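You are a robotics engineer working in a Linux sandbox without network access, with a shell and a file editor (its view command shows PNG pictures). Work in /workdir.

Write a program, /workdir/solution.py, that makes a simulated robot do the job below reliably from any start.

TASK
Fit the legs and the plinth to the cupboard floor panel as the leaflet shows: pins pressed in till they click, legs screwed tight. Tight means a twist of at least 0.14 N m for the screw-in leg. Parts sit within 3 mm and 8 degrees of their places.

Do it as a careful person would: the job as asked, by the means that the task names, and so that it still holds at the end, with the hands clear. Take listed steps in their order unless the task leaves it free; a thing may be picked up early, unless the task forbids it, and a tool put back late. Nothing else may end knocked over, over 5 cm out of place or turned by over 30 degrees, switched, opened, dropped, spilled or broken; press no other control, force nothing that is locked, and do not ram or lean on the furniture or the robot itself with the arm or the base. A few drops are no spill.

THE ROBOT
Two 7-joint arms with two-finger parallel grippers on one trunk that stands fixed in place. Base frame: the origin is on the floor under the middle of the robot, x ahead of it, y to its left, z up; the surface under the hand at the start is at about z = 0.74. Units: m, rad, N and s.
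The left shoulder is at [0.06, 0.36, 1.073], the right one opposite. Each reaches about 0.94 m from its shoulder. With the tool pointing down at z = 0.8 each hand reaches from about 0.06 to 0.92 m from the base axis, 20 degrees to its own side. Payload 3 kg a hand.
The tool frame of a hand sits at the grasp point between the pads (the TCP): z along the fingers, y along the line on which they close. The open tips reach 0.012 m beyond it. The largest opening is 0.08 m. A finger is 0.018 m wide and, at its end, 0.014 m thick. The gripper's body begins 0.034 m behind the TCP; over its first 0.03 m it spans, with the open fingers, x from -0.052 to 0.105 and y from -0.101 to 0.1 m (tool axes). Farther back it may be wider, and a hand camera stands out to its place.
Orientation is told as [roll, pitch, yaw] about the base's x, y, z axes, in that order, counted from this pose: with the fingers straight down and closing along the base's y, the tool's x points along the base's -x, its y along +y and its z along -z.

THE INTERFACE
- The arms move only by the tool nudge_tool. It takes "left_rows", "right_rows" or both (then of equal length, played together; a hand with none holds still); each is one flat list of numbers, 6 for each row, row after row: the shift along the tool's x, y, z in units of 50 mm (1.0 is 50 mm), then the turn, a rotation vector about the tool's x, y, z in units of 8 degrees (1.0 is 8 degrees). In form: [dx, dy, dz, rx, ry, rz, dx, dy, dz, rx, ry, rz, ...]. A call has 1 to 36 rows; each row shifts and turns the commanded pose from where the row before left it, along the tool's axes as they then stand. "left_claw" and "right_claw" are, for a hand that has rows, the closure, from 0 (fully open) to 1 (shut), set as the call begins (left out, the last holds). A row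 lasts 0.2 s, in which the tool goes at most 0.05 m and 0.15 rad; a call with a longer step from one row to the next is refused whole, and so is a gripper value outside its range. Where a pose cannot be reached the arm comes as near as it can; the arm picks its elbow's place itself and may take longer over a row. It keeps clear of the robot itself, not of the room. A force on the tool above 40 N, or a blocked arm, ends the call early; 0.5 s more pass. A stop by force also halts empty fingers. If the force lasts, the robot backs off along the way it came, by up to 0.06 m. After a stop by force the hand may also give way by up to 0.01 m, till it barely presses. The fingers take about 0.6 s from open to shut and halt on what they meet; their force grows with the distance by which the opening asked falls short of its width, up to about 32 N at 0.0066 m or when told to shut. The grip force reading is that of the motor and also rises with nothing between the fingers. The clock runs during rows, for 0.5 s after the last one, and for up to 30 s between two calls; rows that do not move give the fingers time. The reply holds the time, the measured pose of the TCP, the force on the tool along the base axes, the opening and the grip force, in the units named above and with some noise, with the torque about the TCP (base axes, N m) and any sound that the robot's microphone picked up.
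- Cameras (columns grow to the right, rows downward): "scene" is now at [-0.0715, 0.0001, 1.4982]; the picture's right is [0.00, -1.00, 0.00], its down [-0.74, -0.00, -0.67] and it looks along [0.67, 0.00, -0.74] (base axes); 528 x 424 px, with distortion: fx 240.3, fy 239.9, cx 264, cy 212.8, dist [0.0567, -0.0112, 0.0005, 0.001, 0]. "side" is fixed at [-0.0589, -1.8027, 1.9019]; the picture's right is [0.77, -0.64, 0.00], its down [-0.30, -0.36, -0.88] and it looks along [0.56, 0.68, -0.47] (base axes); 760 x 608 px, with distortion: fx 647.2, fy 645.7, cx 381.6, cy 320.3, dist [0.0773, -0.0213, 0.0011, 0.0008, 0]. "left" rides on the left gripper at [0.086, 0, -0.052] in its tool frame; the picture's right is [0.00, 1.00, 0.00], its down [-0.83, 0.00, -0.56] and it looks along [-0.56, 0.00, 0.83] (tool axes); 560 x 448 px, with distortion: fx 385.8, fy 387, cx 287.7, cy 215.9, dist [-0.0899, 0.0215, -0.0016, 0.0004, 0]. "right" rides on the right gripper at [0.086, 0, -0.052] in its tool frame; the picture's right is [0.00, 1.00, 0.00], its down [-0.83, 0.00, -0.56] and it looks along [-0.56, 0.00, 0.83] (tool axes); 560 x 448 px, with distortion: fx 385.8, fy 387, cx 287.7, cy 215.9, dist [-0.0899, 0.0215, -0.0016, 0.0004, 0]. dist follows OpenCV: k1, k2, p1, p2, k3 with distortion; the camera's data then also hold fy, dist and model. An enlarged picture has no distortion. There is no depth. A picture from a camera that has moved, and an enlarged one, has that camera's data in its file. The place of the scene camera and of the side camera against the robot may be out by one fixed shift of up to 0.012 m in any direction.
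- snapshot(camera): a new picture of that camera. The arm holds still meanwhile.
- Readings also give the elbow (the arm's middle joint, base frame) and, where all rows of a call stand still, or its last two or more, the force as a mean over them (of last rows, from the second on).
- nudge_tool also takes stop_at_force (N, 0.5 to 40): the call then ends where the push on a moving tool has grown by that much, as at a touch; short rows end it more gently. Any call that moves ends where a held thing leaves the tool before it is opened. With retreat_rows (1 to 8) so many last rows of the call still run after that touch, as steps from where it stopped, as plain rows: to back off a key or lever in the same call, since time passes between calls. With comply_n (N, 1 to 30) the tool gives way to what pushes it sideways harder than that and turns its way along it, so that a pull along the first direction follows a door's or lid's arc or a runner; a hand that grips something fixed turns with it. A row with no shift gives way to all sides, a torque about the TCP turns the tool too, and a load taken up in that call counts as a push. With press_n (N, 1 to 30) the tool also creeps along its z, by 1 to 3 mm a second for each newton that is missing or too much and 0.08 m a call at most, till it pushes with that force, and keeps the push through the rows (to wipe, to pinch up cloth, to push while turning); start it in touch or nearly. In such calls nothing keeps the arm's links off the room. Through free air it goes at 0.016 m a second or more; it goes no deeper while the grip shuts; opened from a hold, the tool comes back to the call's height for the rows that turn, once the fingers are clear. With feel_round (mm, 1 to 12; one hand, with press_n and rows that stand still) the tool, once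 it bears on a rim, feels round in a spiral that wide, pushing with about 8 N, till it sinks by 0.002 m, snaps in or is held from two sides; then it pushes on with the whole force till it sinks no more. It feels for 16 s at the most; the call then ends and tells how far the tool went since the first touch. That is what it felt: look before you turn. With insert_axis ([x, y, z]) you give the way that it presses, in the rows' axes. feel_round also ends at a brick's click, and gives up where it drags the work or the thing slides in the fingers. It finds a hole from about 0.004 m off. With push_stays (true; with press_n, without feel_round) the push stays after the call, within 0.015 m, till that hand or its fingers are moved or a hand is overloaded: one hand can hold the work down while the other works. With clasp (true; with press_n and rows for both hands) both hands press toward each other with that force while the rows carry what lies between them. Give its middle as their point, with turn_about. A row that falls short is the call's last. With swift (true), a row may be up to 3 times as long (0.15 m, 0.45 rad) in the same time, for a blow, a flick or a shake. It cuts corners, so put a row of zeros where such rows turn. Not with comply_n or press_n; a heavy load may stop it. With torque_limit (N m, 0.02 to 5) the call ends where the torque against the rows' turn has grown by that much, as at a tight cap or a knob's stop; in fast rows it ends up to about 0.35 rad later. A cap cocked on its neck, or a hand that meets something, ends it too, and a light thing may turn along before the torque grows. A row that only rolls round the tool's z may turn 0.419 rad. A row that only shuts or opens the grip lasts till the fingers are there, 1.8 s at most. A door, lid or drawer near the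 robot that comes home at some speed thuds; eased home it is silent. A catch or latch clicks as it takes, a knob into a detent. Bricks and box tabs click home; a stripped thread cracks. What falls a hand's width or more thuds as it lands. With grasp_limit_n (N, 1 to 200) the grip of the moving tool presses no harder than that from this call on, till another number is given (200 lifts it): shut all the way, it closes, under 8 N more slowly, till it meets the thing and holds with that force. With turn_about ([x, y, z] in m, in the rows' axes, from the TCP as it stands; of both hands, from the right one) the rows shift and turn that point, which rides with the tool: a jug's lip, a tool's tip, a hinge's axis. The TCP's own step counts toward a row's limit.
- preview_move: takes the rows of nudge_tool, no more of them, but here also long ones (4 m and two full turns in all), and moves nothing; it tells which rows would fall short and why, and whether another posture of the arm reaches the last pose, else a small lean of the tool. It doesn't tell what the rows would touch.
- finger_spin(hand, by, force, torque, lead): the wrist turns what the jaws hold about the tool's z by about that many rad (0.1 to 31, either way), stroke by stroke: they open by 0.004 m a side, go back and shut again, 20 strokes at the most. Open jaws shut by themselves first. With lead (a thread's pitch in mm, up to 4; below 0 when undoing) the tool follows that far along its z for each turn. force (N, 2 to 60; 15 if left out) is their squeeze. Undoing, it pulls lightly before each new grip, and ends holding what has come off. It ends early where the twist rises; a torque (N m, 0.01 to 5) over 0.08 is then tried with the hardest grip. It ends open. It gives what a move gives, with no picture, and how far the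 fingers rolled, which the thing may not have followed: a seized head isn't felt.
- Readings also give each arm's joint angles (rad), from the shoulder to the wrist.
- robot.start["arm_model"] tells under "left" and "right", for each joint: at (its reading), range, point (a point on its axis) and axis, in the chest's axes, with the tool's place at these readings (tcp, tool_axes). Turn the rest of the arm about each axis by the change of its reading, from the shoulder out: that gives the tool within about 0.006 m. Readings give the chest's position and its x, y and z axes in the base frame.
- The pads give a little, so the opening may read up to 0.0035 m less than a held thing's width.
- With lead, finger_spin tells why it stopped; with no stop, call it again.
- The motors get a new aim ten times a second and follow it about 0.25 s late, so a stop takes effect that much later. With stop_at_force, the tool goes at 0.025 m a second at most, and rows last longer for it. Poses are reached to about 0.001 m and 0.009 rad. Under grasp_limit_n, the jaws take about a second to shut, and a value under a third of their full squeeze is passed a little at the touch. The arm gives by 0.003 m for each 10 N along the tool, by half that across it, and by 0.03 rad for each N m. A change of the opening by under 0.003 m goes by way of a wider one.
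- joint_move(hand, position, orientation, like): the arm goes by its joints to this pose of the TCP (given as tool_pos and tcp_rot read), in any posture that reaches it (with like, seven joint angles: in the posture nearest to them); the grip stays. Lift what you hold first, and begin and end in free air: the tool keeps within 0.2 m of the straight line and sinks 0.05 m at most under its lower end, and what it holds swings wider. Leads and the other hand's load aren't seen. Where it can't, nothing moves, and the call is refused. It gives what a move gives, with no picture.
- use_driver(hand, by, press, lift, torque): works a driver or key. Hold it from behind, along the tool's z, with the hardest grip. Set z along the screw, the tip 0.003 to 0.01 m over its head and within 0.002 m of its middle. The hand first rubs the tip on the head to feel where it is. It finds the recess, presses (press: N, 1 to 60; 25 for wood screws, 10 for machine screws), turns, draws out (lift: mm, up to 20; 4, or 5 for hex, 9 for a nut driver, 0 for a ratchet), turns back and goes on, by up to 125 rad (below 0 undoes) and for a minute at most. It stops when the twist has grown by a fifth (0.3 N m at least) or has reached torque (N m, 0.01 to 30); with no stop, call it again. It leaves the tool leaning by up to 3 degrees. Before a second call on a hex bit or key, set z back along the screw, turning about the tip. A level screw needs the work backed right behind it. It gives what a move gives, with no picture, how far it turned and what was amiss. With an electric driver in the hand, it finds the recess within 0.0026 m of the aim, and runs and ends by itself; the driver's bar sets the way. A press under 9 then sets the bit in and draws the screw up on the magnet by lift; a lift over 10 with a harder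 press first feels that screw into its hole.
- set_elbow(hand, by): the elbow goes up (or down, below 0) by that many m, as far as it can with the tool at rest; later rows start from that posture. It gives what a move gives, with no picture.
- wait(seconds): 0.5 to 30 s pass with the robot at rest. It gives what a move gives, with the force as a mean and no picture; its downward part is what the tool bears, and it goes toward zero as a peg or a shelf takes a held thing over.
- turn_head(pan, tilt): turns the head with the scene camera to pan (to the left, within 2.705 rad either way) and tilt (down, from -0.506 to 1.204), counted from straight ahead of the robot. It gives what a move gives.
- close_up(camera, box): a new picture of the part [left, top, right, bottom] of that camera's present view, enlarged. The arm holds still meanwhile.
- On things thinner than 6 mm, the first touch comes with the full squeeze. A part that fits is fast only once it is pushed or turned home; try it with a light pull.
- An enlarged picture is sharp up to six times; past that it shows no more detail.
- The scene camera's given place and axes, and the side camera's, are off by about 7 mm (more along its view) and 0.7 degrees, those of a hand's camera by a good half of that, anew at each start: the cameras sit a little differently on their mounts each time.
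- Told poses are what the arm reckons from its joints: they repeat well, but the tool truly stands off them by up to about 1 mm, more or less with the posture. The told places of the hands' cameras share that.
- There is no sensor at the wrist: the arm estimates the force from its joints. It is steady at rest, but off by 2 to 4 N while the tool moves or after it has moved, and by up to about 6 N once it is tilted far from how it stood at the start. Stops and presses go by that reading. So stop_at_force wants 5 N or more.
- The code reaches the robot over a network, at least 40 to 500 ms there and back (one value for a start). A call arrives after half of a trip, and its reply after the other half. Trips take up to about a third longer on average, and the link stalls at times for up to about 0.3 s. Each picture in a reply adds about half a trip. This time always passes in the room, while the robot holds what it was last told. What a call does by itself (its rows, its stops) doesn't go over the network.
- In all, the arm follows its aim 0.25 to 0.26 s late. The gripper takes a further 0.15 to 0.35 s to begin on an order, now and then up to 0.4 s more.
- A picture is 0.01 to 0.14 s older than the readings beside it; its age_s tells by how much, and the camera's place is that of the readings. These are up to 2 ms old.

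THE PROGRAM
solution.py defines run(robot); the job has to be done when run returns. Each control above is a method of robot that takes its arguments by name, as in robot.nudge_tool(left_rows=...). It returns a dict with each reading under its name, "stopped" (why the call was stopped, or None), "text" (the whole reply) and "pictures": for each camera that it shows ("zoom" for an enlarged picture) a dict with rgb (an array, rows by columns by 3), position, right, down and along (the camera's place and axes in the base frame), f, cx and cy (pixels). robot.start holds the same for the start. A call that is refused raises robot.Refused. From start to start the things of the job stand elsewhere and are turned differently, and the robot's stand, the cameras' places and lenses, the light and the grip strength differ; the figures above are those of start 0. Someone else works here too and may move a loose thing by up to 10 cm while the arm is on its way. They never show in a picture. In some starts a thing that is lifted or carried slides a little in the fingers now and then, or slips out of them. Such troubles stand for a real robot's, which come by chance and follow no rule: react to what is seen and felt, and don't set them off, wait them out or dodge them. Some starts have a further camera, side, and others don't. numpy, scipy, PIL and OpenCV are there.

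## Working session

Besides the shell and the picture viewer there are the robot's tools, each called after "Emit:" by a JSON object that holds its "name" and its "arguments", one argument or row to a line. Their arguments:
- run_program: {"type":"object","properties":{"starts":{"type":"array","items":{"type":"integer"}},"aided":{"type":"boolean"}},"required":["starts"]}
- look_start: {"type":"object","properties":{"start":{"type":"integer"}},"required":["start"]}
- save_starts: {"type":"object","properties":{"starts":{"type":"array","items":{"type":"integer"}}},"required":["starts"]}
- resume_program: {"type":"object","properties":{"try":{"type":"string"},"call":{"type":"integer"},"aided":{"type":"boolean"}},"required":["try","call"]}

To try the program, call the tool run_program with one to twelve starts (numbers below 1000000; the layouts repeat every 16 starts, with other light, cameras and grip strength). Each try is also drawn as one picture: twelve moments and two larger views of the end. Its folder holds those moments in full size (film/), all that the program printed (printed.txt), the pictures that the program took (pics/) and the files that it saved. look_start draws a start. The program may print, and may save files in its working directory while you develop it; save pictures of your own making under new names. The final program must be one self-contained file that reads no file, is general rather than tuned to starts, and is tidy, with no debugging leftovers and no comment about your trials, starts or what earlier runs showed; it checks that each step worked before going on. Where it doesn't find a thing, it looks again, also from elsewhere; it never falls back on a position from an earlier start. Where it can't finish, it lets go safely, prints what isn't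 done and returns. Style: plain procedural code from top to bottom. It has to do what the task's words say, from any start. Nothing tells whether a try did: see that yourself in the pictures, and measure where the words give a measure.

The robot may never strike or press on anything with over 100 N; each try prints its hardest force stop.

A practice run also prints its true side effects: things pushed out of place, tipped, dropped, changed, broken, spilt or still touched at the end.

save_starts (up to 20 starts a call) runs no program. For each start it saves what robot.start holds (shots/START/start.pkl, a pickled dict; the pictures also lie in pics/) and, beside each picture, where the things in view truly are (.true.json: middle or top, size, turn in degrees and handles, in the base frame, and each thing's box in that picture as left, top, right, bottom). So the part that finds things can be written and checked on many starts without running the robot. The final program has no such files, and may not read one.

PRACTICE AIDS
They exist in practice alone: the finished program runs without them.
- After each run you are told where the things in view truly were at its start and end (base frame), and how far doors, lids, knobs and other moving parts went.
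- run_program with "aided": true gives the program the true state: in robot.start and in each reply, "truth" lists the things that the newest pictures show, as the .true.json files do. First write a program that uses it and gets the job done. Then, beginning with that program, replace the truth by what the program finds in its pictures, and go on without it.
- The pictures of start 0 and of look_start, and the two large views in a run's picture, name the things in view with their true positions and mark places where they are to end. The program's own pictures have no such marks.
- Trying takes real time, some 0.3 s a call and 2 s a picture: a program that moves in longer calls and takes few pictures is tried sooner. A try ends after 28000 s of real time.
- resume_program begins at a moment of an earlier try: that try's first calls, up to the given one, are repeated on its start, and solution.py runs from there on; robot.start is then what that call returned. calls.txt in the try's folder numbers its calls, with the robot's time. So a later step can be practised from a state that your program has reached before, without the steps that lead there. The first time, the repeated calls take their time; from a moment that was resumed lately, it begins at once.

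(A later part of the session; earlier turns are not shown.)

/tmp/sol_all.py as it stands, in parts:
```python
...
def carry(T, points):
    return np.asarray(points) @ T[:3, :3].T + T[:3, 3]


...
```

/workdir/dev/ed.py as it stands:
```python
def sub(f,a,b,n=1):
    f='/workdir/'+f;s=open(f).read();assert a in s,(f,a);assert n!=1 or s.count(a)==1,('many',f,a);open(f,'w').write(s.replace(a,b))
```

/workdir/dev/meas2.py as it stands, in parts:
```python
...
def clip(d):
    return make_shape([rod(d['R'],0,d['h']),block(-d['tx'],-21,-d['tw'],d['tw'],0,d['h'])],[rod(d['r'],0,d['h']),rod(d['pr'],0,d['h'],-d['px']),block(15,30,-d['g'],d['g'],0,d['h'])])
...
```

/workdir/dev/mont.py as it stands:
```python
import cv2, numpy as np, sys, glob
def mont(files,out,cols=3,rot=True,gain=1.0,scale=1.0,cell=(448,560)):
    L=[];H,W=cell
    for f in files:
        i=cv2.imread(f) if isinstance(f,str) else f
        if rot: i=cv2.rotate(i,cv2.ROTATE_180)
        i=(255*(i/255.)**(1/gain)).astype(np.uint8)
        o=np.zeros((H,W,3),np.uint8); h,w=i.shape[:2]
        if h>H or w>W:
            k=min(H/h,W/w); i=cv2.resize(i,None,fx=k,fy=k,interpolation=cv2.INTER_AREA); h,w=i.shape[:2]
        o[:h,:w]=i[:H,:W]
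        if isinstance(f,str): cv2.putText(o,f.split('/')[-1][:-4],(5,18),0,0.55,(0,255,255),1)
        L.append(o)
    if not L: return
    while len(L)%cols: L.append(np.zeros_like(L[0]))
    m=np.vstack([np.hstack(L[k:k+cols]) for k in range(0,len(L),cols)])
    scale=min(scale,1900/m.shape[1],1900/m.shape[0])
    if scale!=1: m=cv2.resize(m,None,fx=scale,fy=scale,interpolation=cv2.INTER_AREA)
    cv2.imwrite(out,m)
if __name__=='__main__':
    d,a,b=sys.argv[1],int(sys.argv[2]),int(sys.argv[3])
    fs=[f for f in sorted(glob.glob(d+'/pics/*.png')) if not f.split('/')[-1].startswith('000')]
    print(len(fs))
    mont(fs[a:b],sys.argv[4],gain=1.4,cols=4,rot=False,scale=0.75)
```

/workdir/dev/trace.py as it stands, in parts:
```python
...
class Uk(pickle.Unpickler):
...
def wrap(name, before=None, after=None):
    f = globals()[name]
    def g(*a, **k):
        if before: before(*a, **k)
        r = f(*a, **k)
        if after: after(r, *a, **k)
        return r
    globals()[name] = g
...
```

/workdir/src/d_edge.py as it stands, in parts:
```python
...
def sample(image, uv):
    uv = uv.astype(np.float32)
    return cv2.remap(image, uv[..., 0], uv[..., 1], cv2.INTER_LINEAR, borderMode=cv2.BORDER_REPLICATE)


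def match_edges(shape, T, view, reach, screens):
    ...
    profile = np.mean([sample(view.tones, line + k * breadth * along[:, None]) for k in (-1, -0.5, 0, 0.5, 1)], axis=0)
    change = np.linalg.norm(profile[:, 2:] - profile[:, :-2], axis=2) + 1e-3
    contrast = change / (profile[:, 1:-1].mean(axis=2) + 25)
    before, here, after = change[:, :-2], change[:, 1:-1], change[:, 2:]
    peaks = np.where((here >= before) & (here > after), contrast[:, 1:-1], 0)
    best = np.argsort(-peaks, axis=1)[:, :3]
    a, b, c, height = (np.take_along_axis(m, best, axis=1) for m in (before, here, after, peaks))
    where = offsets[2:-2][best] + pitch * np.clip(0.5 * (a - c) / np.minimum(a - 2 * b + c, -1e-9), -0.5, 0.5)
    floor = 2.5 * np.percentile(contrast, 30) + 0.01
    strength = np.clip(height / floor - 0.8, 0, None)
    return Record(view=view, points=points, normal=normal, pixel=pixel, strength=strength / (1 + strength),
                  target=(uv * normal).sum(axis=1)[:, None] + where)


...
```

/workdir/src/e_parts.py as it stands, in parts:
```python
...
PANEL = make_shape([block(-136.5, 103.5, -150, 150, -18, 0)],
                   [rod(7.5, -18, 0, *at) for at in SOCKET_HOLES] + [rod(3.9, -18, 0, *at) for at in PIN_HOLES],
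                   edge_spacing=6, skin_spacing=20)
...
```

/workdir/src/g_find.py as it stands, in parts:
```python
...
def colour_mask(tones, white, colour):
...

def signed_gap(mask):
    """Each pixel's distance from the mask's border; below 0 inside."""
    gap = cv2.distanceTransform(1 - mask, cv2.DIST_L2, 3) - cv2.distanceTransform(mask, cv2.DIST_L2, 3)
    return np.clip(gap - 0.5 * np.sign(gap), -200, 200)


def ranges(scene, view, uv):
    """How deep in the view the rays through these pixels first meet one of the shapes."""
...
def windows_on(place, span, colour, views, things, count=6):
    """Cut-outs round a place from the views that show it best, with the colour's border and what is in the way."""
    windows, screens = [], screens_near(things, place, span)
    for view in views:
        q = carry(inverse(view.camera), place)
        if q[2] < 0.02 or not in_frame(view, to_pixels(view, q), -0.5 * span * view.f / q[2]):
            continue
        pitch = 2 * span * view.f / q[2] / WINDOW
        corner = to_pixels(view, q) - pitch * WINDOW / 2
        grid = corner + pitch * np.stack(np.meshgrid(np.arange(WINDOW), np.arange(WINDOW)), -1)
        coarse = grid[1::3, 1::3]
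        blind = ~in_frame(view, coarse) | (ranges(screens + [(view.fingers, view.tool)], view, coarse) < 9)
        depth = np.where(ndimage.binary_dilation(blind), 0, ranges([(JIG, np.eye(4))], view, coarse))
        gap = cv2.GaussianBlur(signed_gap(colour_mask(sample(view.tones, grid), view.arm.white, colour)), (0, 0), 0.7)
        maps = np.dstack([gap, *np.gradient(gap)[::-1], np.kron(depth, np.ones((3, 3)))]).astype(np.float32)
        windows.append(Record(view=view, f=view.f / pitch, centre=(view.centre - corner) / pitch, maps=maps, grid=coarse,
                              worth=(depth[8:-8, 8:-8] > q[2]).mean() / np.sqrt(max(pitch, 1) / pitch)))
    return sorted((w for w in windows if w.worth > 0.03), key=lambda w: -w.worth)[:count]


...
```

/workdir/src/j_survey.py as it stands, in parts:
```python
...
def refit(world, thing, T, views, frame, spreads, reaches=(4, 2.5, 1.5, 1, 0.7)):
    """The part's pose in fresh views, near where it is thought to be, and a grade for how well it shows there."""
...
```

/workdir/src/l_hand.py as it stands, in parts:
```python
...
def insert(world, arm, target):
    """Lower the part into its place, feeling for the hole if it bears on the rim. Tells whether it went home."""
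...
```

```bash
cd /workdir; grep -v '^    #\|refit\|  grip\|^STATE\|held at' runs/017_start16/log.txt | cut -c1-200 | tail -42
```

```text
SEATED True socket [ 0.1 -0.5  1.  -0.1 -0.1 -0.4]
ROUTE socket (70.0,196.8,-5.5 t6.1 y123.0) left c0.6 tool (72.8,195.7,22.3 t6.1 y143.1) mis0 w38   -> (-61.5,-105.0,0.0 t0.0 y0.0) real 242 cpu 63
SETBACK the socket isn't seen properly in the left hand
FORGET socket (-64.5,28.1,12.0 t0.2 y-60.1)
SETBACK a socket isn't where it was
STOCK False 
STOCK False 
ROUTE socket (-148.9,166.3,-0.1 t3.0 y52.5) left c0.6 tool (-149.8,167.5,27.9 t3.0 y32.6) mis0 w38   -> (-61.5,-105.0,0.0 t0.0 y0.0) real 335 cpu 95
  lineup mouth (-61.5,-105.0,0.0 t0.0 y0.0) seat (-61.5,-105.0,0.0 t0.0 y0.0)
INSERT True
FORGET socket (-61.1,-105.1,0.9 t0.5 y-0.0)
SETBACK a socket isn't where it was
STOCK False so(-65.5,28.0,11.5 t0.3 y-60.1)0.51
STOCK True so(-61.9,-105.5,0.4 t0.5 y-0.5)0.61
ROUTE socket (-61.9,-105.5,0.4 t0.5 y-0.5) right c0.2 tool (-61.9,-105.5,28.4 t0.0 y-20.5) mis0 w38   -> (61.5,-105.0,0.0 t0.0 y180.0) real 419 cpu 110
  lineup mouth (61.5,-105.0,0.0 t0.0 y180.0) seat (61.5,-105.0,0.0 t0.0 y180.0)
INSERT True
SEATED True socket [ 0.3 -0.6  1.1 -0.2 -0.3 -0.1]
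ROUTE socket (-65.5,28.0,11.5 t0.3 y-60.1) right c0.6 tool (-65.5,28.0,39.5 t0.0 y-30.1) mis0 w38   -> (-61.5,-105.0,0.0 t0.0 y0.0) real 455 cpu 111
FORGET socket (-65.5,28.0,11.5 t0.3 y-60.1)
SETBACK a socket isn't where it was
STOCK True so(-65.6,27.9,11.2 t0.4 y-60.2)0.60
ROUTE socket (-65.6,27.9,11.2 t0.4 y-60.2) right c0.6 tool (-65.6,27.9,39.2 t0.0 y-30.2) mis0 w38   -> (-61.5,-105.0,0.0 t0.0 y0.0) real 482 cpu 120
FORGET socket (-65.6,27.9,11.2 t0.4 y-60.2)
SETBACK a socket isn't where it was
STOCK True so(-65.6,27.9,11.4 t0.3 y-60.2)0.62
ROUTE socket (-65.6,27.9,11.4 t0.3 y-60.2) right c0.6 tool (-65.6,27.9,39.4 t0.0 y-30.2) mis0 w38   -> (-61.5,-105.0,0.0 t0.0 y0.0) real 507 cpu 125
FORGET socket (-65.6,27.9,11.4 t0.3 y-60.2)
SETBACK a socket isn't where it was
STOCK True so(-65.4,28.0,11.4 t0.6 y-49.3)0.55
ROUTE socket (-65.4,28.0,11.4 t0.6 y-49.3) right c0.6 tool (-65.4,28.0,39.4 t0.0 y-19.3) mis0 w38   -> (-61.5,-105.0,0.0 t0.0 y0.0) real 531 cpu 133
FORGET socket (-65.4,28.0,11.4 t0.6 y-49.3)
SETBACK a socket isn't where it was
STOCK True so(-65.3,28.1,11.7 t0.4 y-60.3)0.64
ROUTE socket (-65.3,28.1,11.7 t0.4 y-60.3) right c0.6 tool (-65.3,28.1,39.7 t0.0 y-30.3) mis0 w38   -> (-61.5,-105.0,0.0 t0.0 y0.0) real 552 cpu 137
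FORGET socket (-65.3,28.1,11.7 t0.4 y-60.3)
SETBACK a socket isn't where it was
STOCK True so(-65.5,28.0,11.5 t0.6 y-49.3)0.56
ROUTE socket (-65.5,28.0,11.5 t0.6 y-49.3) right c0.6 tool (-65.5,28.0,39.5 t0.0 y-19.3) mis0 w38   -> (-61.5,-105.0,0.0 t0.0 y0.0) real 576 cpu 145
FORGET socket (-65.5,28.0,11.5 t0.6 y-49.3)
SETBACK a socket isn't where it was
END real 586 cpu 145 calls 267
```

```bash
cd /workdir; grep -v '^    #\|refit\|  grip\|^STATE\|held at' runs/017_start24/log.txt | cut -c1-160 | tail -n +4 | head -120
```

```text
ROUTE socket (-18.4,304.9,-1.5 t0.4 y-2.7) left c0.2 tool (-18.4,304.9,26.5 t0.0 y7.3) mis0 w38   -> (61.5,105.0,0.0 t0.0 y180.0) real 141 cpu 51
  lineup mouth (61.5,105.0,0.0 t0.0 y180.0) seat (61.5,105.0,0.0 t0.0 y180.0)
INSERT True
SEATED True socket [-0.1  0.4  0.8 -0.1 -0.4 -0.4]
ROUTE socket (-145.3,162.8,-0.3 t3.1 y154.5) left c0.2 tool (-145.9,164.2,27.7 t3.1 y124.5) mis0 w38   -> (-61.5,105.0,0.0 t0.0 y0.0) real 190 cpu 54
  lineup mouth (-61.5,105.0,0.0 t0.0 y0.0) seat (-61.5,105.0,0.0 t0.0 y0.0)
INSERT False
  lineup mouth (-61.5,105.0,0.0 t0.0 y0.0) seat (-61.5,105.0,0.0 t0.0 y0.0)
INSERT True
SEATED True socket [ 0.3 -0.2  1.2 -0.2 -0.2  0.6]
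ROUTE socket (-167.3,18.9,-6.3 t0.7 y80.2) right c0.8 tool (-167.3,18.9,21.7 t0.0 y60.2) mis0 w38   -> (61.5,-105.0,0.0 t0.0 y180.0) real 253 cpu 57
  lineup mouth (61.5,-105.0,0.0 t0.0 y180.0) seat (61.5,-105.0,0.0 t0.0 y180.0)
INSERT True
SEATED True socket [-0.1 -0.1  0.9 -0.1 -0.4 -0.3]
ROUTE socket (70.6,180.2,-4.5 t27.2 y9.1) left c1.7 tool (73.5,195.1,24.9 t27.2 y81.6) mis0 w38   -> (-61.5,-105.0,0.0 t0.0 y0.0) real 286 cpu 58
  lineup mouth (-61.5,-105.0,0.0 t0.0 y0.0) seat (-61.5,-105.0,0.0 t0.0 y0.0)
INSERT True
SEATED True socket [-0.4  0.5  1.   0.5 -0.1 -0.8]
ROUTE pin (153.9,-367.8,-1.9 t0.1 y9.1) right c1.5 tool (153.9,-367.8,14.1 t0.0 y80.0) mis0 w13   -> (24.5,-105.0,4.3 t0.0 y100.0) real 327 cpu 63
SEATED True socket [ 0.1 -0.1  0.5 -0.1 -0.5 -0.1]
  lineup mouth (24.4,-104.8,4.3 t0.0 y99.9) seat (24.4,-104.9,4.3 t0.0 y99.9)
INSERT True
SEATED True pin [ 0.6  0.1  1.3 -0.   0.1 99.5]
ROUTE pin (184.3,-220.3,-1.9 t0.5 y-23.2) right c1.9 tool (184.3,-220.3,14.1 t0.0 y150.0) mis0 w13   -> (-24.5,105.0,4.3 t0.0 y-160.0) real 378 cpu 67
SEATED True socket [ 0.8 -0.1  1.  -0.2 -0.2  0.6]
  lineup mouth (-23.7,105.3,4.3 t0.0 y-159.4) seat (-23.7,104.9,4.3 t0.0 y-159.4)
INSERT True
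SEATED True pin [   0.3   -0.2    1.    -0.2   -0.4 -160. ]
ROUTE pin (-166.0,-84.1,-1.5 t0.9 y-6.5) right c2.3 tool (-166.0,-84.1,14.5 t0.0 y-20.0) mis0 w13   -> (24.5,105.0,4.3 t0.0 y-160.0) real 425 cpu 70
FORGET pin (-166.0,-84.1,-1.5 t0.9 y-6.5)
SETBACK a pin isn't where it was
STOCK True pi(-166.8,-83.4,-1.3 t5.3 y-2.7)0.63
ROUTE pin (-166.8,-83.4,-1.3 t5.3 y-2.7) right c2.2 tool (-165.5,-84.1,14.6 t5.3 y-17.0) mis0 w13   -> (24.5,105.0,4.3 t0.0 y-10.0) real 446 cpu 73
FORGET pin (-166.8,-83.4,-1.3 t5.3 y-2.7)
SETBACK a pin isn't where it was
STOCK True pi(-166.6,-83.7,-1.5 t2.2 y-1.2)0.65
ROUTE pin (-166.6,-83.7,-1.5 t2.2 y-1.2) right c2.3 tool (-166.6,-83.7,14.5 t0.0 y-20.0) mis0 w13   -> (24.5,105.0,4.3 t0.0 y-160.0) real 467 cpu 76
SEATED True socket [-0.1  0.7  0.4 -0.  -0.5 -0.7]
  lineup mouth (24.6,104.8,4.3 t0.0 y-160.7) seat (24.6,104.3,4.3 t0.0 y-160.7)
INSERT True
SEATED True pin [   0.6   -0.2    1.2   -0.     0.1 -160. ]
ROUTE pin (38.4,-159.8,-1.8 t1.4 y-13.8) right c4.6 tool (41.3,-160.3,17.3 t15.0 y170.0) mis14 w13   -> (-24.5,-105.0,4.3 t0.0 y30.0) real 514 cpu 78
SEATED True socket [-0.2  0.2  0.9  0.1  0.  -0.8]
  lineup mouth (-24.7,-105.3,4.3 t0.0 y29.2) seat (-24.7,-104.8,4.3 t0.0 y29.2)
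INSERT True
SEATED True pin [ 0.3  0.4  0.8 -0.2  0.  30. ]
ROUTE clip (206.5,277.8,-17.3 t0.4 y-93.9) left c0.7 tool (206.5,277.8,-0.7 t0.0 y126.1) mis0 w47   -> (-61.5,105.0,4.4 t0.0 y0.0) real 551 cpu 79
FORGET clip (206.5,277.8,-17.3 t0.4 y-93.9)
SETBACK something has been moved
STOCK True cl(211.5,260.6,-17.4 t0.4 y-103.5)0.91
ROUTE clip (92.6,316.1,-17.3 t0.1 y111.3) left c0.7 tool (92.6,316.1,-0.7 t0.0 y-108.7) mis0 w47   -> (-61.5,105.0,4.4 t0.0 y0.0) real 569 cpu 81
FORGET clip (92.5,316.2,-17.3 t0.1 y111.3)
SETBACK a clip isn't where it was
STOCK True cl(84.6,245.0,-17.2 t0.5 y109.1)0.88
ROUTE clip (84.6,245.0,-17.2 t0.5 y109.1) left c0.7 tool (84.6,245.0,-0.6 t0.0 y-30.9) mis0 w47   -> (-61.5,105.0,4.4 t0.0 y0.0) real 590 cpu 84
SEATED True socket [-0.9 -0.7  1.4 -0.2  0.   1.1]
  lineup mouth (-62.4,104.3,4.4 t0.0 y1.1) seat (-62.4,104.3,4.4 t0.0 y1.1)
INSERT True
SEATED True clip [-0.5 -1.5  1.4 -0.1 -0.2  0.9]
ROUTE clip (211.5,260.6,-17.4 t0.4 y-103.5) left c3.6 tool (211.5,260.6,-3.3 t0.0 y-143.5) mis0 w47  PARK -> (169.9,274.2,-18.0 t0.0 y-150.0) real 631 cpu 86
ROUTE clip (170.7,273.7,-17.1 t0.2 y-150.1) left c2.1 tool (170.7,273.7,-3.0 t0.0 y-110.1) mis0 w47   -> (-61.5,-105.0,4.4 t0.0 y0.0) real 651 cpu 86
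SEATED True socket [ 0.5  0.3  1.2  0.2 -0.1 -0.6]
  lineup mouth (-61.0,-104.7,4.4 t0.0 y-0.6) seat (-61.0,-104.7,4.4 t0.0 y-0.6)
INSERT False
SEATED True socket [ 0.3  0.3  1.6  0.3 -0.3 -1. ]
  lineup mouth (-61.2,-104.7,4.4 t0.0 y-1.0) seat (-61.2,-104.7,4.4 t0.0 y-1.0)
INSERT True
SEATED True clip [ 0.1  0.4  1.7  0.1 -0.2 -0.8]
ROUTE leg (-41.5,-217.8,7.9 t0.4 y12.1) right c0.0 tool (-41.5,-217.8,69.9 t0.0 y130.0) mis0 w54   -> (61.5,-105.0,33.0 t0.0 y50.0) real 703 cpu 91
SEATED True socket [-0.1 -0.2  0.7 -0.1 -0.6  0.2]
  lineup mouth (61.6,-104.8,33.0 t0.0 y50.2) seat (61.6,-104.8,33.0 t0.0 y50.2)
INSERT True
SEATED True leg [-1.  -1.   0.7 -0.4  0.1 50. ]
SETBACK a leg doesn't sit right
ROUTE leg (60.5,-106.0,33.7 t0.4 y50.0) right c0.0 tool (60.5,-106.0,95.7 t0.0 y20.0) mis0 w54   -> (61.5,-105.0,33.0 t0.0 y160.0) real 824 cpu 94
SEATED True socket [-0.1 -0.2  0.7 -0.1 -0.6  0.2]
  lineup mouth (61.6,-104.8,33.0 t0.0 y160.2) seat (61.6,-104.8,33.0 t0.0 y160.2)
INSERT True
FORGET leg (59.5,-105.0,44.9 t1.8 y160.3)
SETBACK a leg isn't where it was
STOCK False 
STOCK False 
ROUTE leg (-41.6,-305.0,7.9 t0.2 y-13.4) right c0.0 tool (-41.6,-305.0,69.9 t0.0 y80.0) mis0 w54   -> (61.5,-105.0,33.0 t0.0 y100.0) real 965 cpu 144
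SEATED True socket [-0.1 -0.2  0.7 -0.1 -0.6  0.2]
  lineup mouth (61.6,-104.8,33.0 t0.0 y100.2) seat (61.6,-104.8,33.0 t0.0 y100.2)
INSERT True
FORGET leg (63.3,-105.9,43.2 t1.5 y159.9)
SETBACK a leg isn't where it was
STOCK False le(96.1,-107.0,16.5 t89.9 y1.6)0.63
STOCK False 
ROUTE leg (-131.4,-218.0,7.8 t0.4 y-11.8) right c0.7 tool (-131.4,-218.0,69.8 t0.0 y-10.0) mis0 w54   -> (61.5,-105.0,33.0 t0.0 y-170.0) real 1142 cpu 223
SEATED True socket [-0.1 -0.2  0.7 -0.1 -0.6  0.2]
  lineup mouth (61.6,-104.8,33.0 t0.0 y-169.8) seat (61.6,-104.8,33.0 t0.0 y-169.8)
INSERT True
FORGET leg (62.9,-105.8,43.5 t1.2 y-110.2)
SETBACK a leg isn't where it was
FORGET leg (96.1,-107.0,16.5 t89.9 y1.6)
STOCK False le(114.9,-107.0,-1.1 t78.3 y0.7)0.46
STOCK False 
STOCK False le(22.1,-146.5,27.7 t85.7 y-75.8)0.45
STOCK False 
ROUTE leg (-131.4,-304.9,7.6 t0.2 y-7.2) right c0.8 tool (-131.4,-304.9,69.6 t0.0 y-20.0) mis0 w54   -> (61.5,-105.0,33.0 t0.0 y-160.0) real 1431 cpu 385
SEATED True socket [-0.1 -0.2  0.7 -0.1 -0.6  0.2]
  lineup mouth (61.6,-104.8,33.0 t0.0 y-159.8) seat (61.6,-104.8,33.0 t0.0 y-159.8)
INSERT True
FORGET leg (50.4,-109.2,17.6 t1.9 y-90.2)
SETBACK a leg isn't where it was
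FORGET leg (22.1,-146.5,27.7 t85.7 y-75.8)
STOCK False 
STOCK False 
STOCK False 
STOCK False 
ROUTE leg (114.9,-107.0,-1.1 t78.3 y0.7) right c7.1 tool (122.0,-170.4,14.6 t48.9 y83.2) mis29 w54  PARK -> (180.0,-180.0,3.5 t0.0 y-90.0) real 1739 cpu 560
FORGET leg (114.9,-107.0,-1.1 t78.3 y0.7)
SETBACK something has been moved
END real 1755 cpu 560 calls 631
```

```bash
cd /workdir; awk '/ROUTE leg/{n++} n==1||n==2' runs/017_start24/log.txt | grep -v STATE | sed -n '16,48p' | cut -c1-420
```

```text
    #403 840s r nudge_ rows=11 (63.0,-105.3,123.6 t1.1 y179.8) F [ 0.3 -0.4 -1. ] o54.9 
  refit leg grade 0.59 (62.4,-105.0,62.7 t0.2 y49.7) moved [-0.1 -0.  -0.5 -0.1  0.3  0. ]
  refit leg grade 0.43 (53.2,-105.1,66.1 t1.5 y51.1) moved [ 7.5 -0.2 -4.  -0.2  1.6 -1.4]
  refit leg grade 0.43 (53.2,-105.1,66.1 t1.5 y50.7) moved [ 7.4 -0.3 -9.9 -0.1  1.6 -1. ]
  refit leg grade 0.43 (53.3,-105.2,66.0 t1.5 y51.3) moved [ 2.4 -0.1 -3.7 -0.1  1.6 -1.6]
  refit leg grade 0.63 (60.2,-104.7,63.7 t0.8 y49.3) moved [ 6.4  0.  -1.5 -0.3  0.9  0.4]
  refit leg grade 0.61 (54.9,-104.7,64.6 t3.7 y48.6) moved [  3.4   0.1  -2.2   0.  -11.2   1.2]
  refit leg grade 0.59 (61.9,-104.8,63.2 t0.3 y51.9) moved [ 0.5 -0.2 -1.  -0.1 15.1 -2.2]
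  grip [ 4.  -0.1 60.5] axis [ -3.3  -0.4 -99.9]
  refit socket grade 0.85 (61.6,-104.8,0.7 t0.6 y-179.8) moved [-0.2 -0.1  0.2  0.  -0.1  0.3]
SEATED True socket [-0.1 -0.2  0.7 -0.1 -0.6  0.2]
  lineup mouth (61.6,-104.8,33.0 t0.0 y50.2) seat (61.6,-104.8,33.0 t0.0 y50.2)
    #406 843s r nudge_ rows=2 (64.0,-104.4,120.3 t1.6 y-179.3) F [ 0.8 -0.1 -0.1] o54.9 
    #407 844s r nudge_ rows=7 stop_at_force=7 (64.1,-104.4,116.9 t1.6 y-179.4) F [-0.4  0.1  1.1] o54.9 stopped in row 3 (right hand): the force on the tool changed by as much as was asked; the commanded pose now lies on the row's line, as far along as the tool got
    #408 853s r nudge_ rows=3 press_n=14 feel_round=2.5 (63.8,-102.6,107.5 t1.4 y-179.4) F [ 0.4 -0.4  1.9] o54.9 the right tool went since the first touch: [-0.0006, 0.0018, -0.0092] | stopped in row 3 (right hand): it sank and bears again, or is held from two sides; the commanded pose is now the measured one
  held at (61.0,-103.6,46.9 t1.0 y50.2)
    #409 854s r nudge_ rows=3 press_n=6 (63.8,-102.7,107.4 t1.5 y-179.4) F [-0.5 -1.3  5.5] o54.9 
  held at (61.1,-103.6,46.8 t0.8 y50.2)
    #410 855s r nudge_ rows=1 (63.8,-102.7,107.5 t1.5 y-179.4) F [ 0.5 -0.6  1.7] o54.9 
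INSERT True
    #411 856s r nudge_ rows=1 claw=0.12 (63.8,-102.7,107.5 t1.5 y-179.4) F [ 0.5 -0.3  1. ] o69.8 
    #412 857s r nudge_ rows=2 (61.3,-103.8,105.5 t0.2 y-179.4) F [1.1 0.  0.5] o69.8 
    #413 858s r nudge_ rows=2 (61.1,-103.6,107.4 t0.2 y-179.4) F [ 0.8 -0.2 -1. ] o69.8 
    #414 911s r finger by=12 force=20 torque=0.25 lead=4 (61.2,-105.3,101.0 t0.1 y-147.3) F [-0.5 -0.5  0.3] o70.3 fingers rolled: 12.008 | strokes: 6
    #415 950s r finger by=12 force=20 torque=0.25 lead=4 (61.1,-104.8,98.0 t0.4 y-131.2) F [ 0.8 -0.2  0. ] o70.4 fingers rolled: 6.824 | strokes: 5 | stopped: the twist at the wrist rose to the torque asked for
    #416 951s r nudge_ rows=2 claw=0.13 (61.1,-104.8,98.0 t0.4 y-131.2) F [ 1.  -0.4 -0.1] o70.4 
    #417 953s r nudge_ rows=6 (60.8,-104.8,142.6 t0.4 y-131.2) F [ 0.   0.3 -1.1] o70.4 
    #419 955s r nudge_ rows=4 (61.0,-104.9,203.7 t0.4 y-131.2) F [0.5 0.2 0.1] o70.4 
  refit leg grade 0.70 (60.5,-106.0,33.7 t0.4 y50.0) moved [-1.  -0.8  0.7 -0.4 -0.1  0. ]
SEATED True leg [-1.  -1.   0.7 -0.4  0.1 50. ]
SETBACK a leg doesn't sit right
    #421 956s r wait seconds=0.5 (61.0,-104.9,203.5 t0.3 y-131.3) F [0.4 0.5 0.3] o70.4 
    #422 957s r wait seconds=0.5 (61.0,-104.9,203.5 t0.4 y-131.2) F [0.4 0.5 0.3] o70.4 
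```

```bash
cd /workdir; grep  'refit' runs/017_start16/log.txt | awk '{printf "%s ", $4}' | cut -c1-600; echo; grep -n -B12 "isn't seen properly" runs/017_start16/log.txt | cut -c1-170; ls runs/017_start16/dbg | grep pkl | tr '\n' ' '
```

```text
0.74 0.79 0.83 0.82 0.81 0.81 0.82 0.77 0.82 0.82 0.80 0.58 0.59 0.57 0.59 0.59 0.60 0.58 0.75 0.76 0.82 0.85 0.84 0.26 0.26 0.26 0.26 0.26 0.26 0.25 0.34 0.32 0.34 0.32 0.32 0.31 0.34 0.55 0.67 0.70 0.84 0.84 0.41 0.44 0.41 0.44 0.44 0.44 0.41 0.44 0.64 0.69 0.83 0.83 0.83 0.83 0.81 0.52 0.51 0.53 0.50 0.52 0.48 

117-  refit socket grade 0.85 (72.5,195.5,55.8 t7.4 y123.1) moved [-0.2 -0.4  0.5 -0.2  0.6  0.3]
118-  refit socket grade 0.84 (72.5,195.6,55.7 t7.6 y123.1) moved [-0.3 -0.4  0.7 -0.3  0.8  0.3]
119-  grip [-0.1 -0.3 28.6] axis [  -0.9   -0.3 -100. ]
120-    #115 291s l nudge_ rows=23 (-61.2,-104.7,48.0 t0.6 y20.4) F [ 0.  -0.3  0.2] o36.9 
121-  refit socket grade 0.26 (-62.3,-105.4,19.8 t0.8 y0.1) moved [ 0.4  0.  -0.5 -0.1 -0.9 -0. ]
122-  refit socket grade 0.26 (-62.3,-105.4,19.8 t1.1 y0.0) moved [ 0.5 -0.  -0.6 -0.2 -1.2 -0. ]
123-  refit socket grade 0.26 (-62.3,-105.4,19.8 t1.1 y0.0) moved [ 0.6 -0.  -6.5 -0.2 -1.2 -0. ]
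124-  refit socket grade 0.26 (-62.3,-105.4,19.9 t1.1 y0.0) moved [-4.5 -0.  -0.7 -0.2 -1.2 -0. ]
125-  refit socket grade 0.26 (-62.3,-105.4,19.8 t1.1 y0.0) moved [ 5.4 -0.  -0.4 -0.2 -1.2 -0. ]
126-  refit socket grade 0.26 (-62.3,-105.4,19.8 t1.1 y0.0) moved [  0.4  -0.   -0.6  -0.2 -16.1  -0. ]
127-  refit socket grade 0.25 (-62.3,-105.4,19.9 t1.1 y0.1) moved [ 0.5 -0.  -0.6 -0.2 13.8 -0.1]
128-  grip [-0.1 -0.3 28.6] axis [  -0.9   -0.3 -100. ]
129:SETBACK the socket isn't seen properly in the left hand
094_refit.pkl 116_refit.pkl 120_refit.pkl 127_refit.pkl 155_refit.pkl 164_refit.pkl 205_refit.pkl 217_refit.pkl 229_refit.pkl 241_refit.pkl 253_refit.pkl 265_refit.pkl state053.pkl state080.pkl state103.pkl state142.pkl state181.pkl state203.pkl state215.pkl state227.pkl state239.pkl state251.pkl state263.pkl 
```

```bash
cd /workdir/dev; python - <<'EOF'
import glob
from mont import mont
fs=[]
for r,ns in (('017_start16',(94,116,164,205)),('017_start24',(396,398,402,404))):
    for n in ns: fs+=sorted(glob.glob(f'/workdir/runs/{r}/dbg/{n:03d}_*.jpg'))[:1]
print(fs)
mont(fs,'/workdir/v/o.png',cols=4,rot=False,scale=0.85)
EOF
```

```text
['/workdir/runs/017_start16/dbg/094_socket0.jpg', '/workdir/runs/017_start16/dbg/116_socket0.jpg', '/workdir/runs/017_start16/dbg/164_socket0.jpg', '/workdir/runs/017_start16/dbg/205_socket0.jpg', '/workdir/runs/017_start24/dbg/402_leg0.jpg', '/workdir/runs/017_start24/dbg/404_leg0.jpg']
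```

View /workdir/v/o.png

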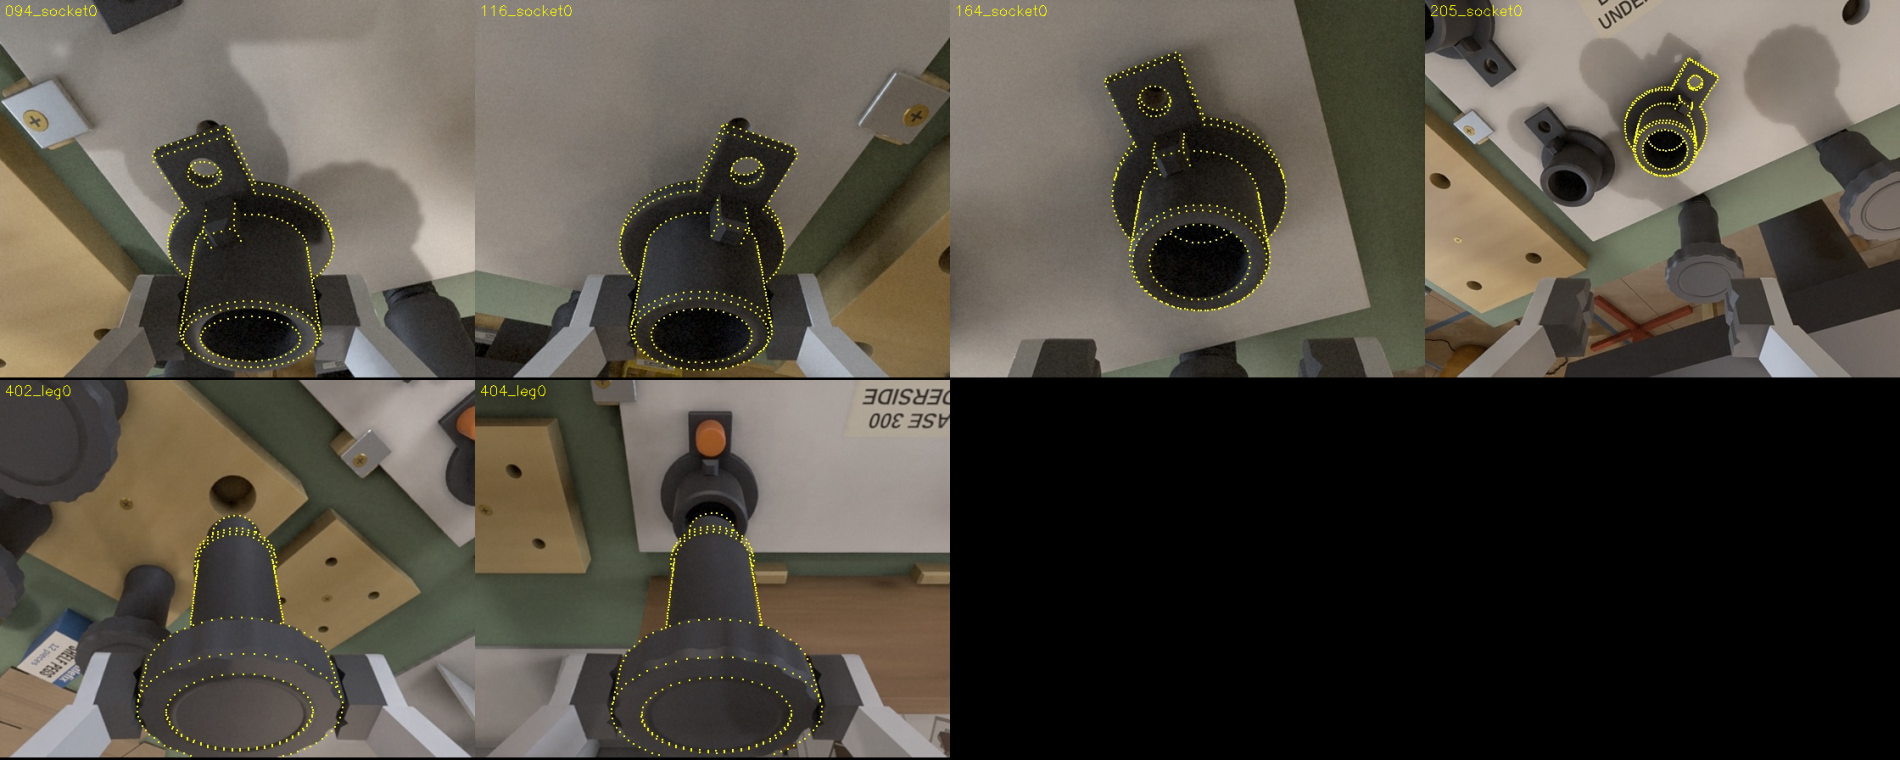

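```bash
cd /workdir/dev; ls ../runs/017_start24/dbg | grep refit | tr '\n' ' '; grep -B3 "FORGET pin\|FORGET clip" ../runs/017_start24/log.txt | cut -c1-140 | grep -v STATE; ls ../runs/017_start24/pics | tail -3; python - <<'EOF'
import glob,re
from mont import mont
fs=[]
log=open('/workdir/runs/017_start24/log.txt').read().split('\n')
n=0
for i,l in enumerate(log):
    m=re.match(r'    #(\d+)',l)
    if m: n=int(m.group(1))
    if l.startswith('FORGET pin'): fs+=sorted(glob.glob(f'/workdir/runs/017_start24/dbg/{n+1:03d}_*.jpg'))[-1:]
import cv2
for k in (402,404):
    im=cv2.imread(f'/workdir/runs/017_start24/dbg/{k}_leg0.jpg')
f=sorted(glob.glob('/workdir/runs/017_start24/pics/402*png'));print(f)
im=cv2.imread(f[0])[200:,130:430]; im=(255*(im/255.)**(1/1.8)).astype('uint8'); cv2.imwrite('/workdir/v/a.png',cv2.resize(im,(560,448),interpolation=cv2.INTER_CUBIC))
mont(fs+['/workdir/v/a.png'],'/workdir/v/o.png',cols=3,rot=False,scale=1)
EOF
```

```text
090_refit.pkl 174_refit.pkl 211_refit.pkl 223_refit.pkl 235_refit.pkl 299_refit.pkl 404_refit.pkl 436_refit.pkl 437_refit.pkl 452_refit.pkl 471_refit.pkl 484_refit.pkl 485_refit.pkl 496_refit.pkl 526_refit.pkl 527_refit.pkl 536_refit.pkl 579_refit.pkl 580_refit.pkl 596_refit.pkl ROUTE pin (-166.0,-84.1,-1.5 t0.9 y-6.5) right c2.3 tool (-166.0,-84.1,14.5 t0.0 y-20.0) mis0 w13   -> (24.5,105.0,4.3 t0.0 y-160.0) real 42
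    #210 473s r nudge_ rows=10 claw=0.74 (-165.4,-83.9,129.9 t0.5 y-19.8) F [ 0.7  0.2 -0.8] o20.4 
  refit pin grade 0.54 (-166.0,-84.3,-1.5 t0.0 y-0.0) moved [-0.  -0.2 -0.  -0.   0.  -0. ]
FORGET pin (-166.0,-84.1,-1.5 t0.9 y-6.5)
--
ROUTE pin (-166.8,-83.4,-1.3 t5.3 y-2.7) right c2.2 tool (-165.5,-84.1,14.6 t5.3 y-17.0) mis0 w13   -> (24.5,105.0,4.3 t0.0 y-10.0) real 446
    #222 503s r nudge_ rows=15 claw=0.74 (-162.0,-86.3,129.0 t5.4 y-17.2) F [0.7 1.6 0.4] o21.0 
  refit pin grade 0.55 (-167.0,-83.9,-1.3 t5.0 y153.0) moved [-0.2 -0.4 -0.  -0.2 -0.1  0.1]
FORGET pin (-166.8,-83.4,-1.3 t5.3 y-2.7)
--
ROUTE clip (206.5,277.8,-17.3 t0.4 y-93.9) left c0.7 tool (206.5,277.8,-0.7 t0.0 y126.1) mis0 w47   -> (-61.5,105.0,4.4 t0.0 y0.0) real 551 
    #284 632s r nudge_ rows=13 (-191.2,-348.7,292.3 t0.1 y179.7) F [ 0.9  1.3 -0.7] o19.5 
    #285 636s l nudge_ rows=15 claw=0.32 (205.9,277.9,113.3 t0.1 y126.0) F [-1.8 -1.7 -0.7] o54.6 
FORGET clip (206.5,277.8,-17.3 t0.4 y-93.9)
--
  refit clip grade 0.87 (92.5,316.2,-17.3 t0.1 y111.3) moved [-0.1  0.1  0.  -0.  -0.1  0. ]
    #298 662s l nudge_ rows=6 (92.3,316.4,44.6 t0.1 y-108.6) F [ 0.9 -0.6  0. ] o54.6 
  refit clip grade 0.44 (92.5,316.1,-17.3 t0.1 y111.3) moved [ 0.  -0.   0.  -0.  -0.1 -0. ]
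FORGET clip (92.5,316.2,-17.3 t0.1 y111.3)
684_zoom.png
687_zoom.json
687_zoom.png
['/workdir/runs/017_start24/pics/402_zoom.png']
```

View /workdir/v/o.png

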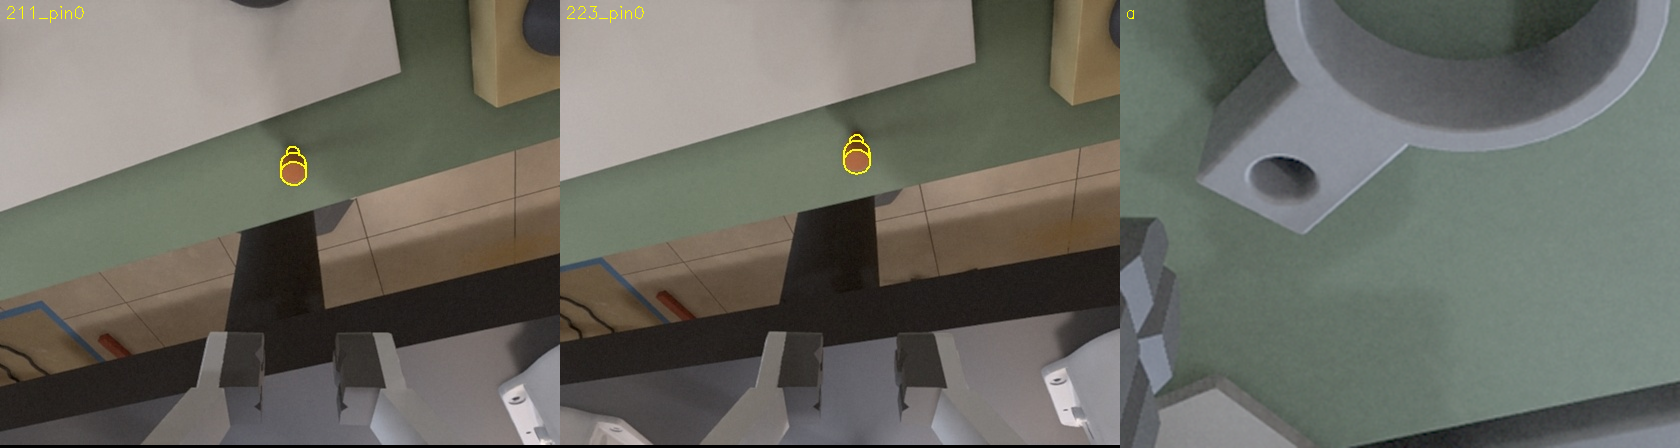

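```bash
cd /workdir/dev; cat > t_refit.py <<'EOF'
import sys,glob,os
os.chdir('/tmp')
src=''.join(open(f).read() for f in sorted(glob.glob('/workdir/src/*.py')))
exec(src); exec(open('/workdir/dev/trace.py').read().split('def wrap(')[0])
GT=None
class U2(Uk):
    def persistent_load(s,n): return None if n in('robot','grasps') else Uk.persistent_load(s,n)
def load(f):
    world,thing,T,views,frame,spreads=U2(open(f,'rb')).load()
    for v in views: v.tones=cv2.GaussianBlur(v.rgb.astype(np.float32),(0,0),0.8)
    return world,thing,T,views,frame,spreads
if __name__=='__main__':
  _l=likeness; _f=fit_pose; got={}
  def likeness(*a): got['l']=_l(*a); return got['l']
  def fit_pose(*a): r=_f(*a); got['e']=r[1]; return r
  for run in sys.argv[1:]:
    for f in sorted(glob.glob(f'/workdir/runs/{run}_refit.pkl')):
        world,thing,T,views,frame,spreads=load(f); got['l']=(0,0)
        if any(a.held is thing for a in world.arms): T=thing.pose; spreads=(0.7,0.7,0.7,0.3,1,1)
        R,g=refit(world,thing,T,views,frame,spreads)
        print(f[-13:-10],thing.kind.name,'held' if any(a.held is thing for a in world.arms) else '',len(views),'g %.2f e %.2f alike %.2f shown %.2f'%(g,got['e'],*got['l']))
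EOF
python t_refit.py '017_start16/dbg/*' '017_start24/dbg/[0-4]*'
```

```text
094 socket held 1 g 0.58 e 0.65 alike 0.51 shown 0.76
116 socket held 1 g 0.26 e 0.71 alike -0.19 shown 0.83
120 socket held 1 g 0.34 e 0.63 alike 0.06 shown 0.79
127 socket  1 g 0.55 e 0.74 alike 0.35 shown 0.99
155 socket held 1 g 0.41 e 0.67 alike 0.15 shown 0.67
164 socket  2 g 0.44 e 0.71 alike 0.18 shown 1.00
205 socket  1 g 0.52 e 0.62 alike 0.41 shown 0.99
217 socket  1 g 0.51 e 0.62 alike 0.39 shown 0.99
229 socket  1 g 0.53 e 0.61 alike 0.44 shown 0.99
241 socket  1 g 0.50 e 0.57 alike 0.42 shown 0.99
253 socket  1 g 0.52 e 0.61 alike 0.44 shown 0.99
265 socket  1 g 0.48 e 0.58 alike 0.37 shown 0.99
090 socket held 1 g 0.60 e 0.65 alike 0.56 shown 0.85
174 socket  1 g 0.56 e 0.62 alike 0.45 shown 0.16
211 pin  1 g 0.54 e 0.15 alike 0.93 shown 0.99
223 pin  1 g 0.55 e 0.18 alike 0.92 shown 0.99
235 pin  1 g 0.55 e 0.16 alike 0.95 shown 0.99
299 clip  2 g 0.44 e 0.42 alike 0.45 shown 1.00
404 leg held 1 g 0.59 e 0.49 alike 0.93 shown 0.08
436 leg held 1 g 0.56 e 0.53 alike 0.62 shown 0.14
437 socket  1 g 0.36 e 0.29 alike 0.42 shown 0.59
452 leg  2 g 0.07 e 0.19 alike -0.07 shown 0.26
471 leg  1 g 0.56 e 0.32 alike 0.80 shown 0.99
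484 leg held 1 g 0.54 e 0.50 alike 0.75 shown 0.07
485 socket  1 g 0.13 e 0.20 alike 0.07 shown 0.58
496 leg  2 g 0.11 e 0.26 alike -0.05 shown 0.61
```

```bash
cd /workdir/dev; cat > /tmp/e.py <<'EOF'
import sys; sys.path.insert(0,'/workdir/dev')
from ed import sub
sub('src/d_edge.py','floor = 2.5 * np.percentile(contrast, 30) + 0.01','floor = min(2.5 * np.percentile(contrast, 30) + 0.01, 0.09)')
sub('src/g_find.py','''def signed_gap(mask):''','''def window_mask(view, grid, colour):
    """The colour's mask in a cut-out; against the white panel, the line between a part and its shadow is drawn anew."""
    tones = sample(view.tones, grid)
    mask = colour_mask(tones, view.arm.white, colour)
    panel = np.kron(ranges([(Record(solids=PANEL.solids, cuts=[]), np.eye(4))], view, grid[1::3, 1::3]), np.ones((3, 3))) < 9
    if colour == "dark" and panel.mean() > 0.2:
        value = np.clip(200 * np.sqrt((tones / view.arm.white).mean(axis=2)), 0, 255).astype(np.uint8)
        mask[panel & (value > max(cv2.threshold(value[panel], 0, 1, cv2.THRESH_OTSU)[0], 105))] = 0
    return mask


def signed_gap(mask):''')
sub('src/g_find.py','signed_gap(colour_mask(sample(view.tones, grid), view.arm.white, colour))','signed_gap(window_mask(view, grid, colour))')
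EOF
python /tmp/e.py; python t_refit.py '017_start16/dbg/*' '017_start24/dbg/[0-4]*' | awk '{printf "%s%s", $0, (NR%2?"   |  ":"\n")}'; cat > /tmp/v.py <<'EOF'
import sys; sys.argv=['x']
__name__='x'
exec(open('/workdir/dev/t_refit.py').read())
ims=[]
for f in ['16/dbg/094','16/dbg/116','16/dbg/127','16/dbg/164','16/dbg/205','24/dbg/090','24/dbg/174','24/dbg/471']:
    world,thing,T,views,frame,spreads=load(f'/workdir/runs/017_start{f}_refit.pkl')
    w=windows_on(carry(T,thing.kind.middle),1.6*thing.kind.radius,'dark',views[-1:],[])[0]
    g=cv2.resize(w.grid.astype(np.float32),(96,96))
    a=(255*(sample(w.view.tones,g)[...,::-1]/255)**.7).astype(np.uint8); m=np.dstack([(w.maps[...,0]<0)*255]*3).astype(np.uint8)
    ims.append(cv2.resize(np.vstack([a,m]),None,fx=2,fy=2))
cv2.imwrite('/workdir/v/o.png',np.hstack(ims))
world,thing,T,views,frame,spreads=load('/workdir/runs/017_start24/dbg/404_refit.pkl')
im=views[0].rgb[250:,130:430,::-1]; im=(255*np.clip(im/130.,0,1)**(1/1.2)).astype('uint8'); cv2.imwrite('/workdir/v/a.png',cv2.resize(im,None,fx=3,fy=3,interpolation=cv2.INTER_CUBIC))
EOF
python /tmp/v.py
```

```text
094 socket held 1 g 0.84 e 0.68 alike 0.99 shown 0.76   |  116 socket held 1 g 0.86 e 0.75 alike 0.97 shown 0.83
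120 socket held 1 g 0.81 e 0.65 alike 0.97 shown 0.79   |  127 socket  1 g 0.84 e 0.79 alike 0.90 shown 0.99
155 socket held 1 g 0.84 e 0.70 alike 0.99 shown 0.67   |  164 socket  2 g 0.86 e 0.80 alike 0.91 shown 1.00
205 socket  1 g 0.72 e 0.73 alike 0.71 shown 0.99   |  217 socket  1 g 0.71 e 0.73 alike 0.69 shown 0.99
229 socket  1 g 0.71 e 0.73 alike 0.70 shown 0.99   |  241 socket  1 g 0.61 e 0.62 alike 0.61 shown 0.99
253 socket  1 g 0.72 e 0.72 alike 0.73 shown 0.99   |  265 socket  1 g 0.61 e 0.62 alike 0.59 shown 0.99
090 socket held 1 g 0.82 e 0.65 alike 0.99 shown 0.85   |  174 socket  1 g 0.76 e 0.68 alike 0.90 shown 0.16
211 pin  1 g 0.94 e 0.95 alike 0.93 shown 0.99   |  223 pin  1 g 0.93 e 0.86 alike 0.99 shown 0.99
235 pin  1 g 0.94 e 0.96 alike 0.93 shown 0.99   |  299 clip  2 g 0.47 e 0.48 alike 0.45 shown 1.00
404 leg held 1 g 0.59 e 0.49 alike 0.93 shown 0.08   |  436 leg held 1 g 0.56 e 0.53 alike 0.62 shown 0.14
437 socket  1 g 0.36 e 0.29 alike 0.42 shown 0.59   |  452 leg  2 g 0.08 e 0.19 alike -0.04 shown 0.26
471 leg  1 g 0.61 e 0.44 alike 0.79 shown 0.99   |  484 leg held 1 g 0.54 e 0.50 alike 0.75 shown 0.07
485 socket  1 g 0.12 e 0.20 alike 0.05 shown 0.58   |  496 leg  2 g 0.11 e 0.26 alike -0.05 shown 0.61
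```

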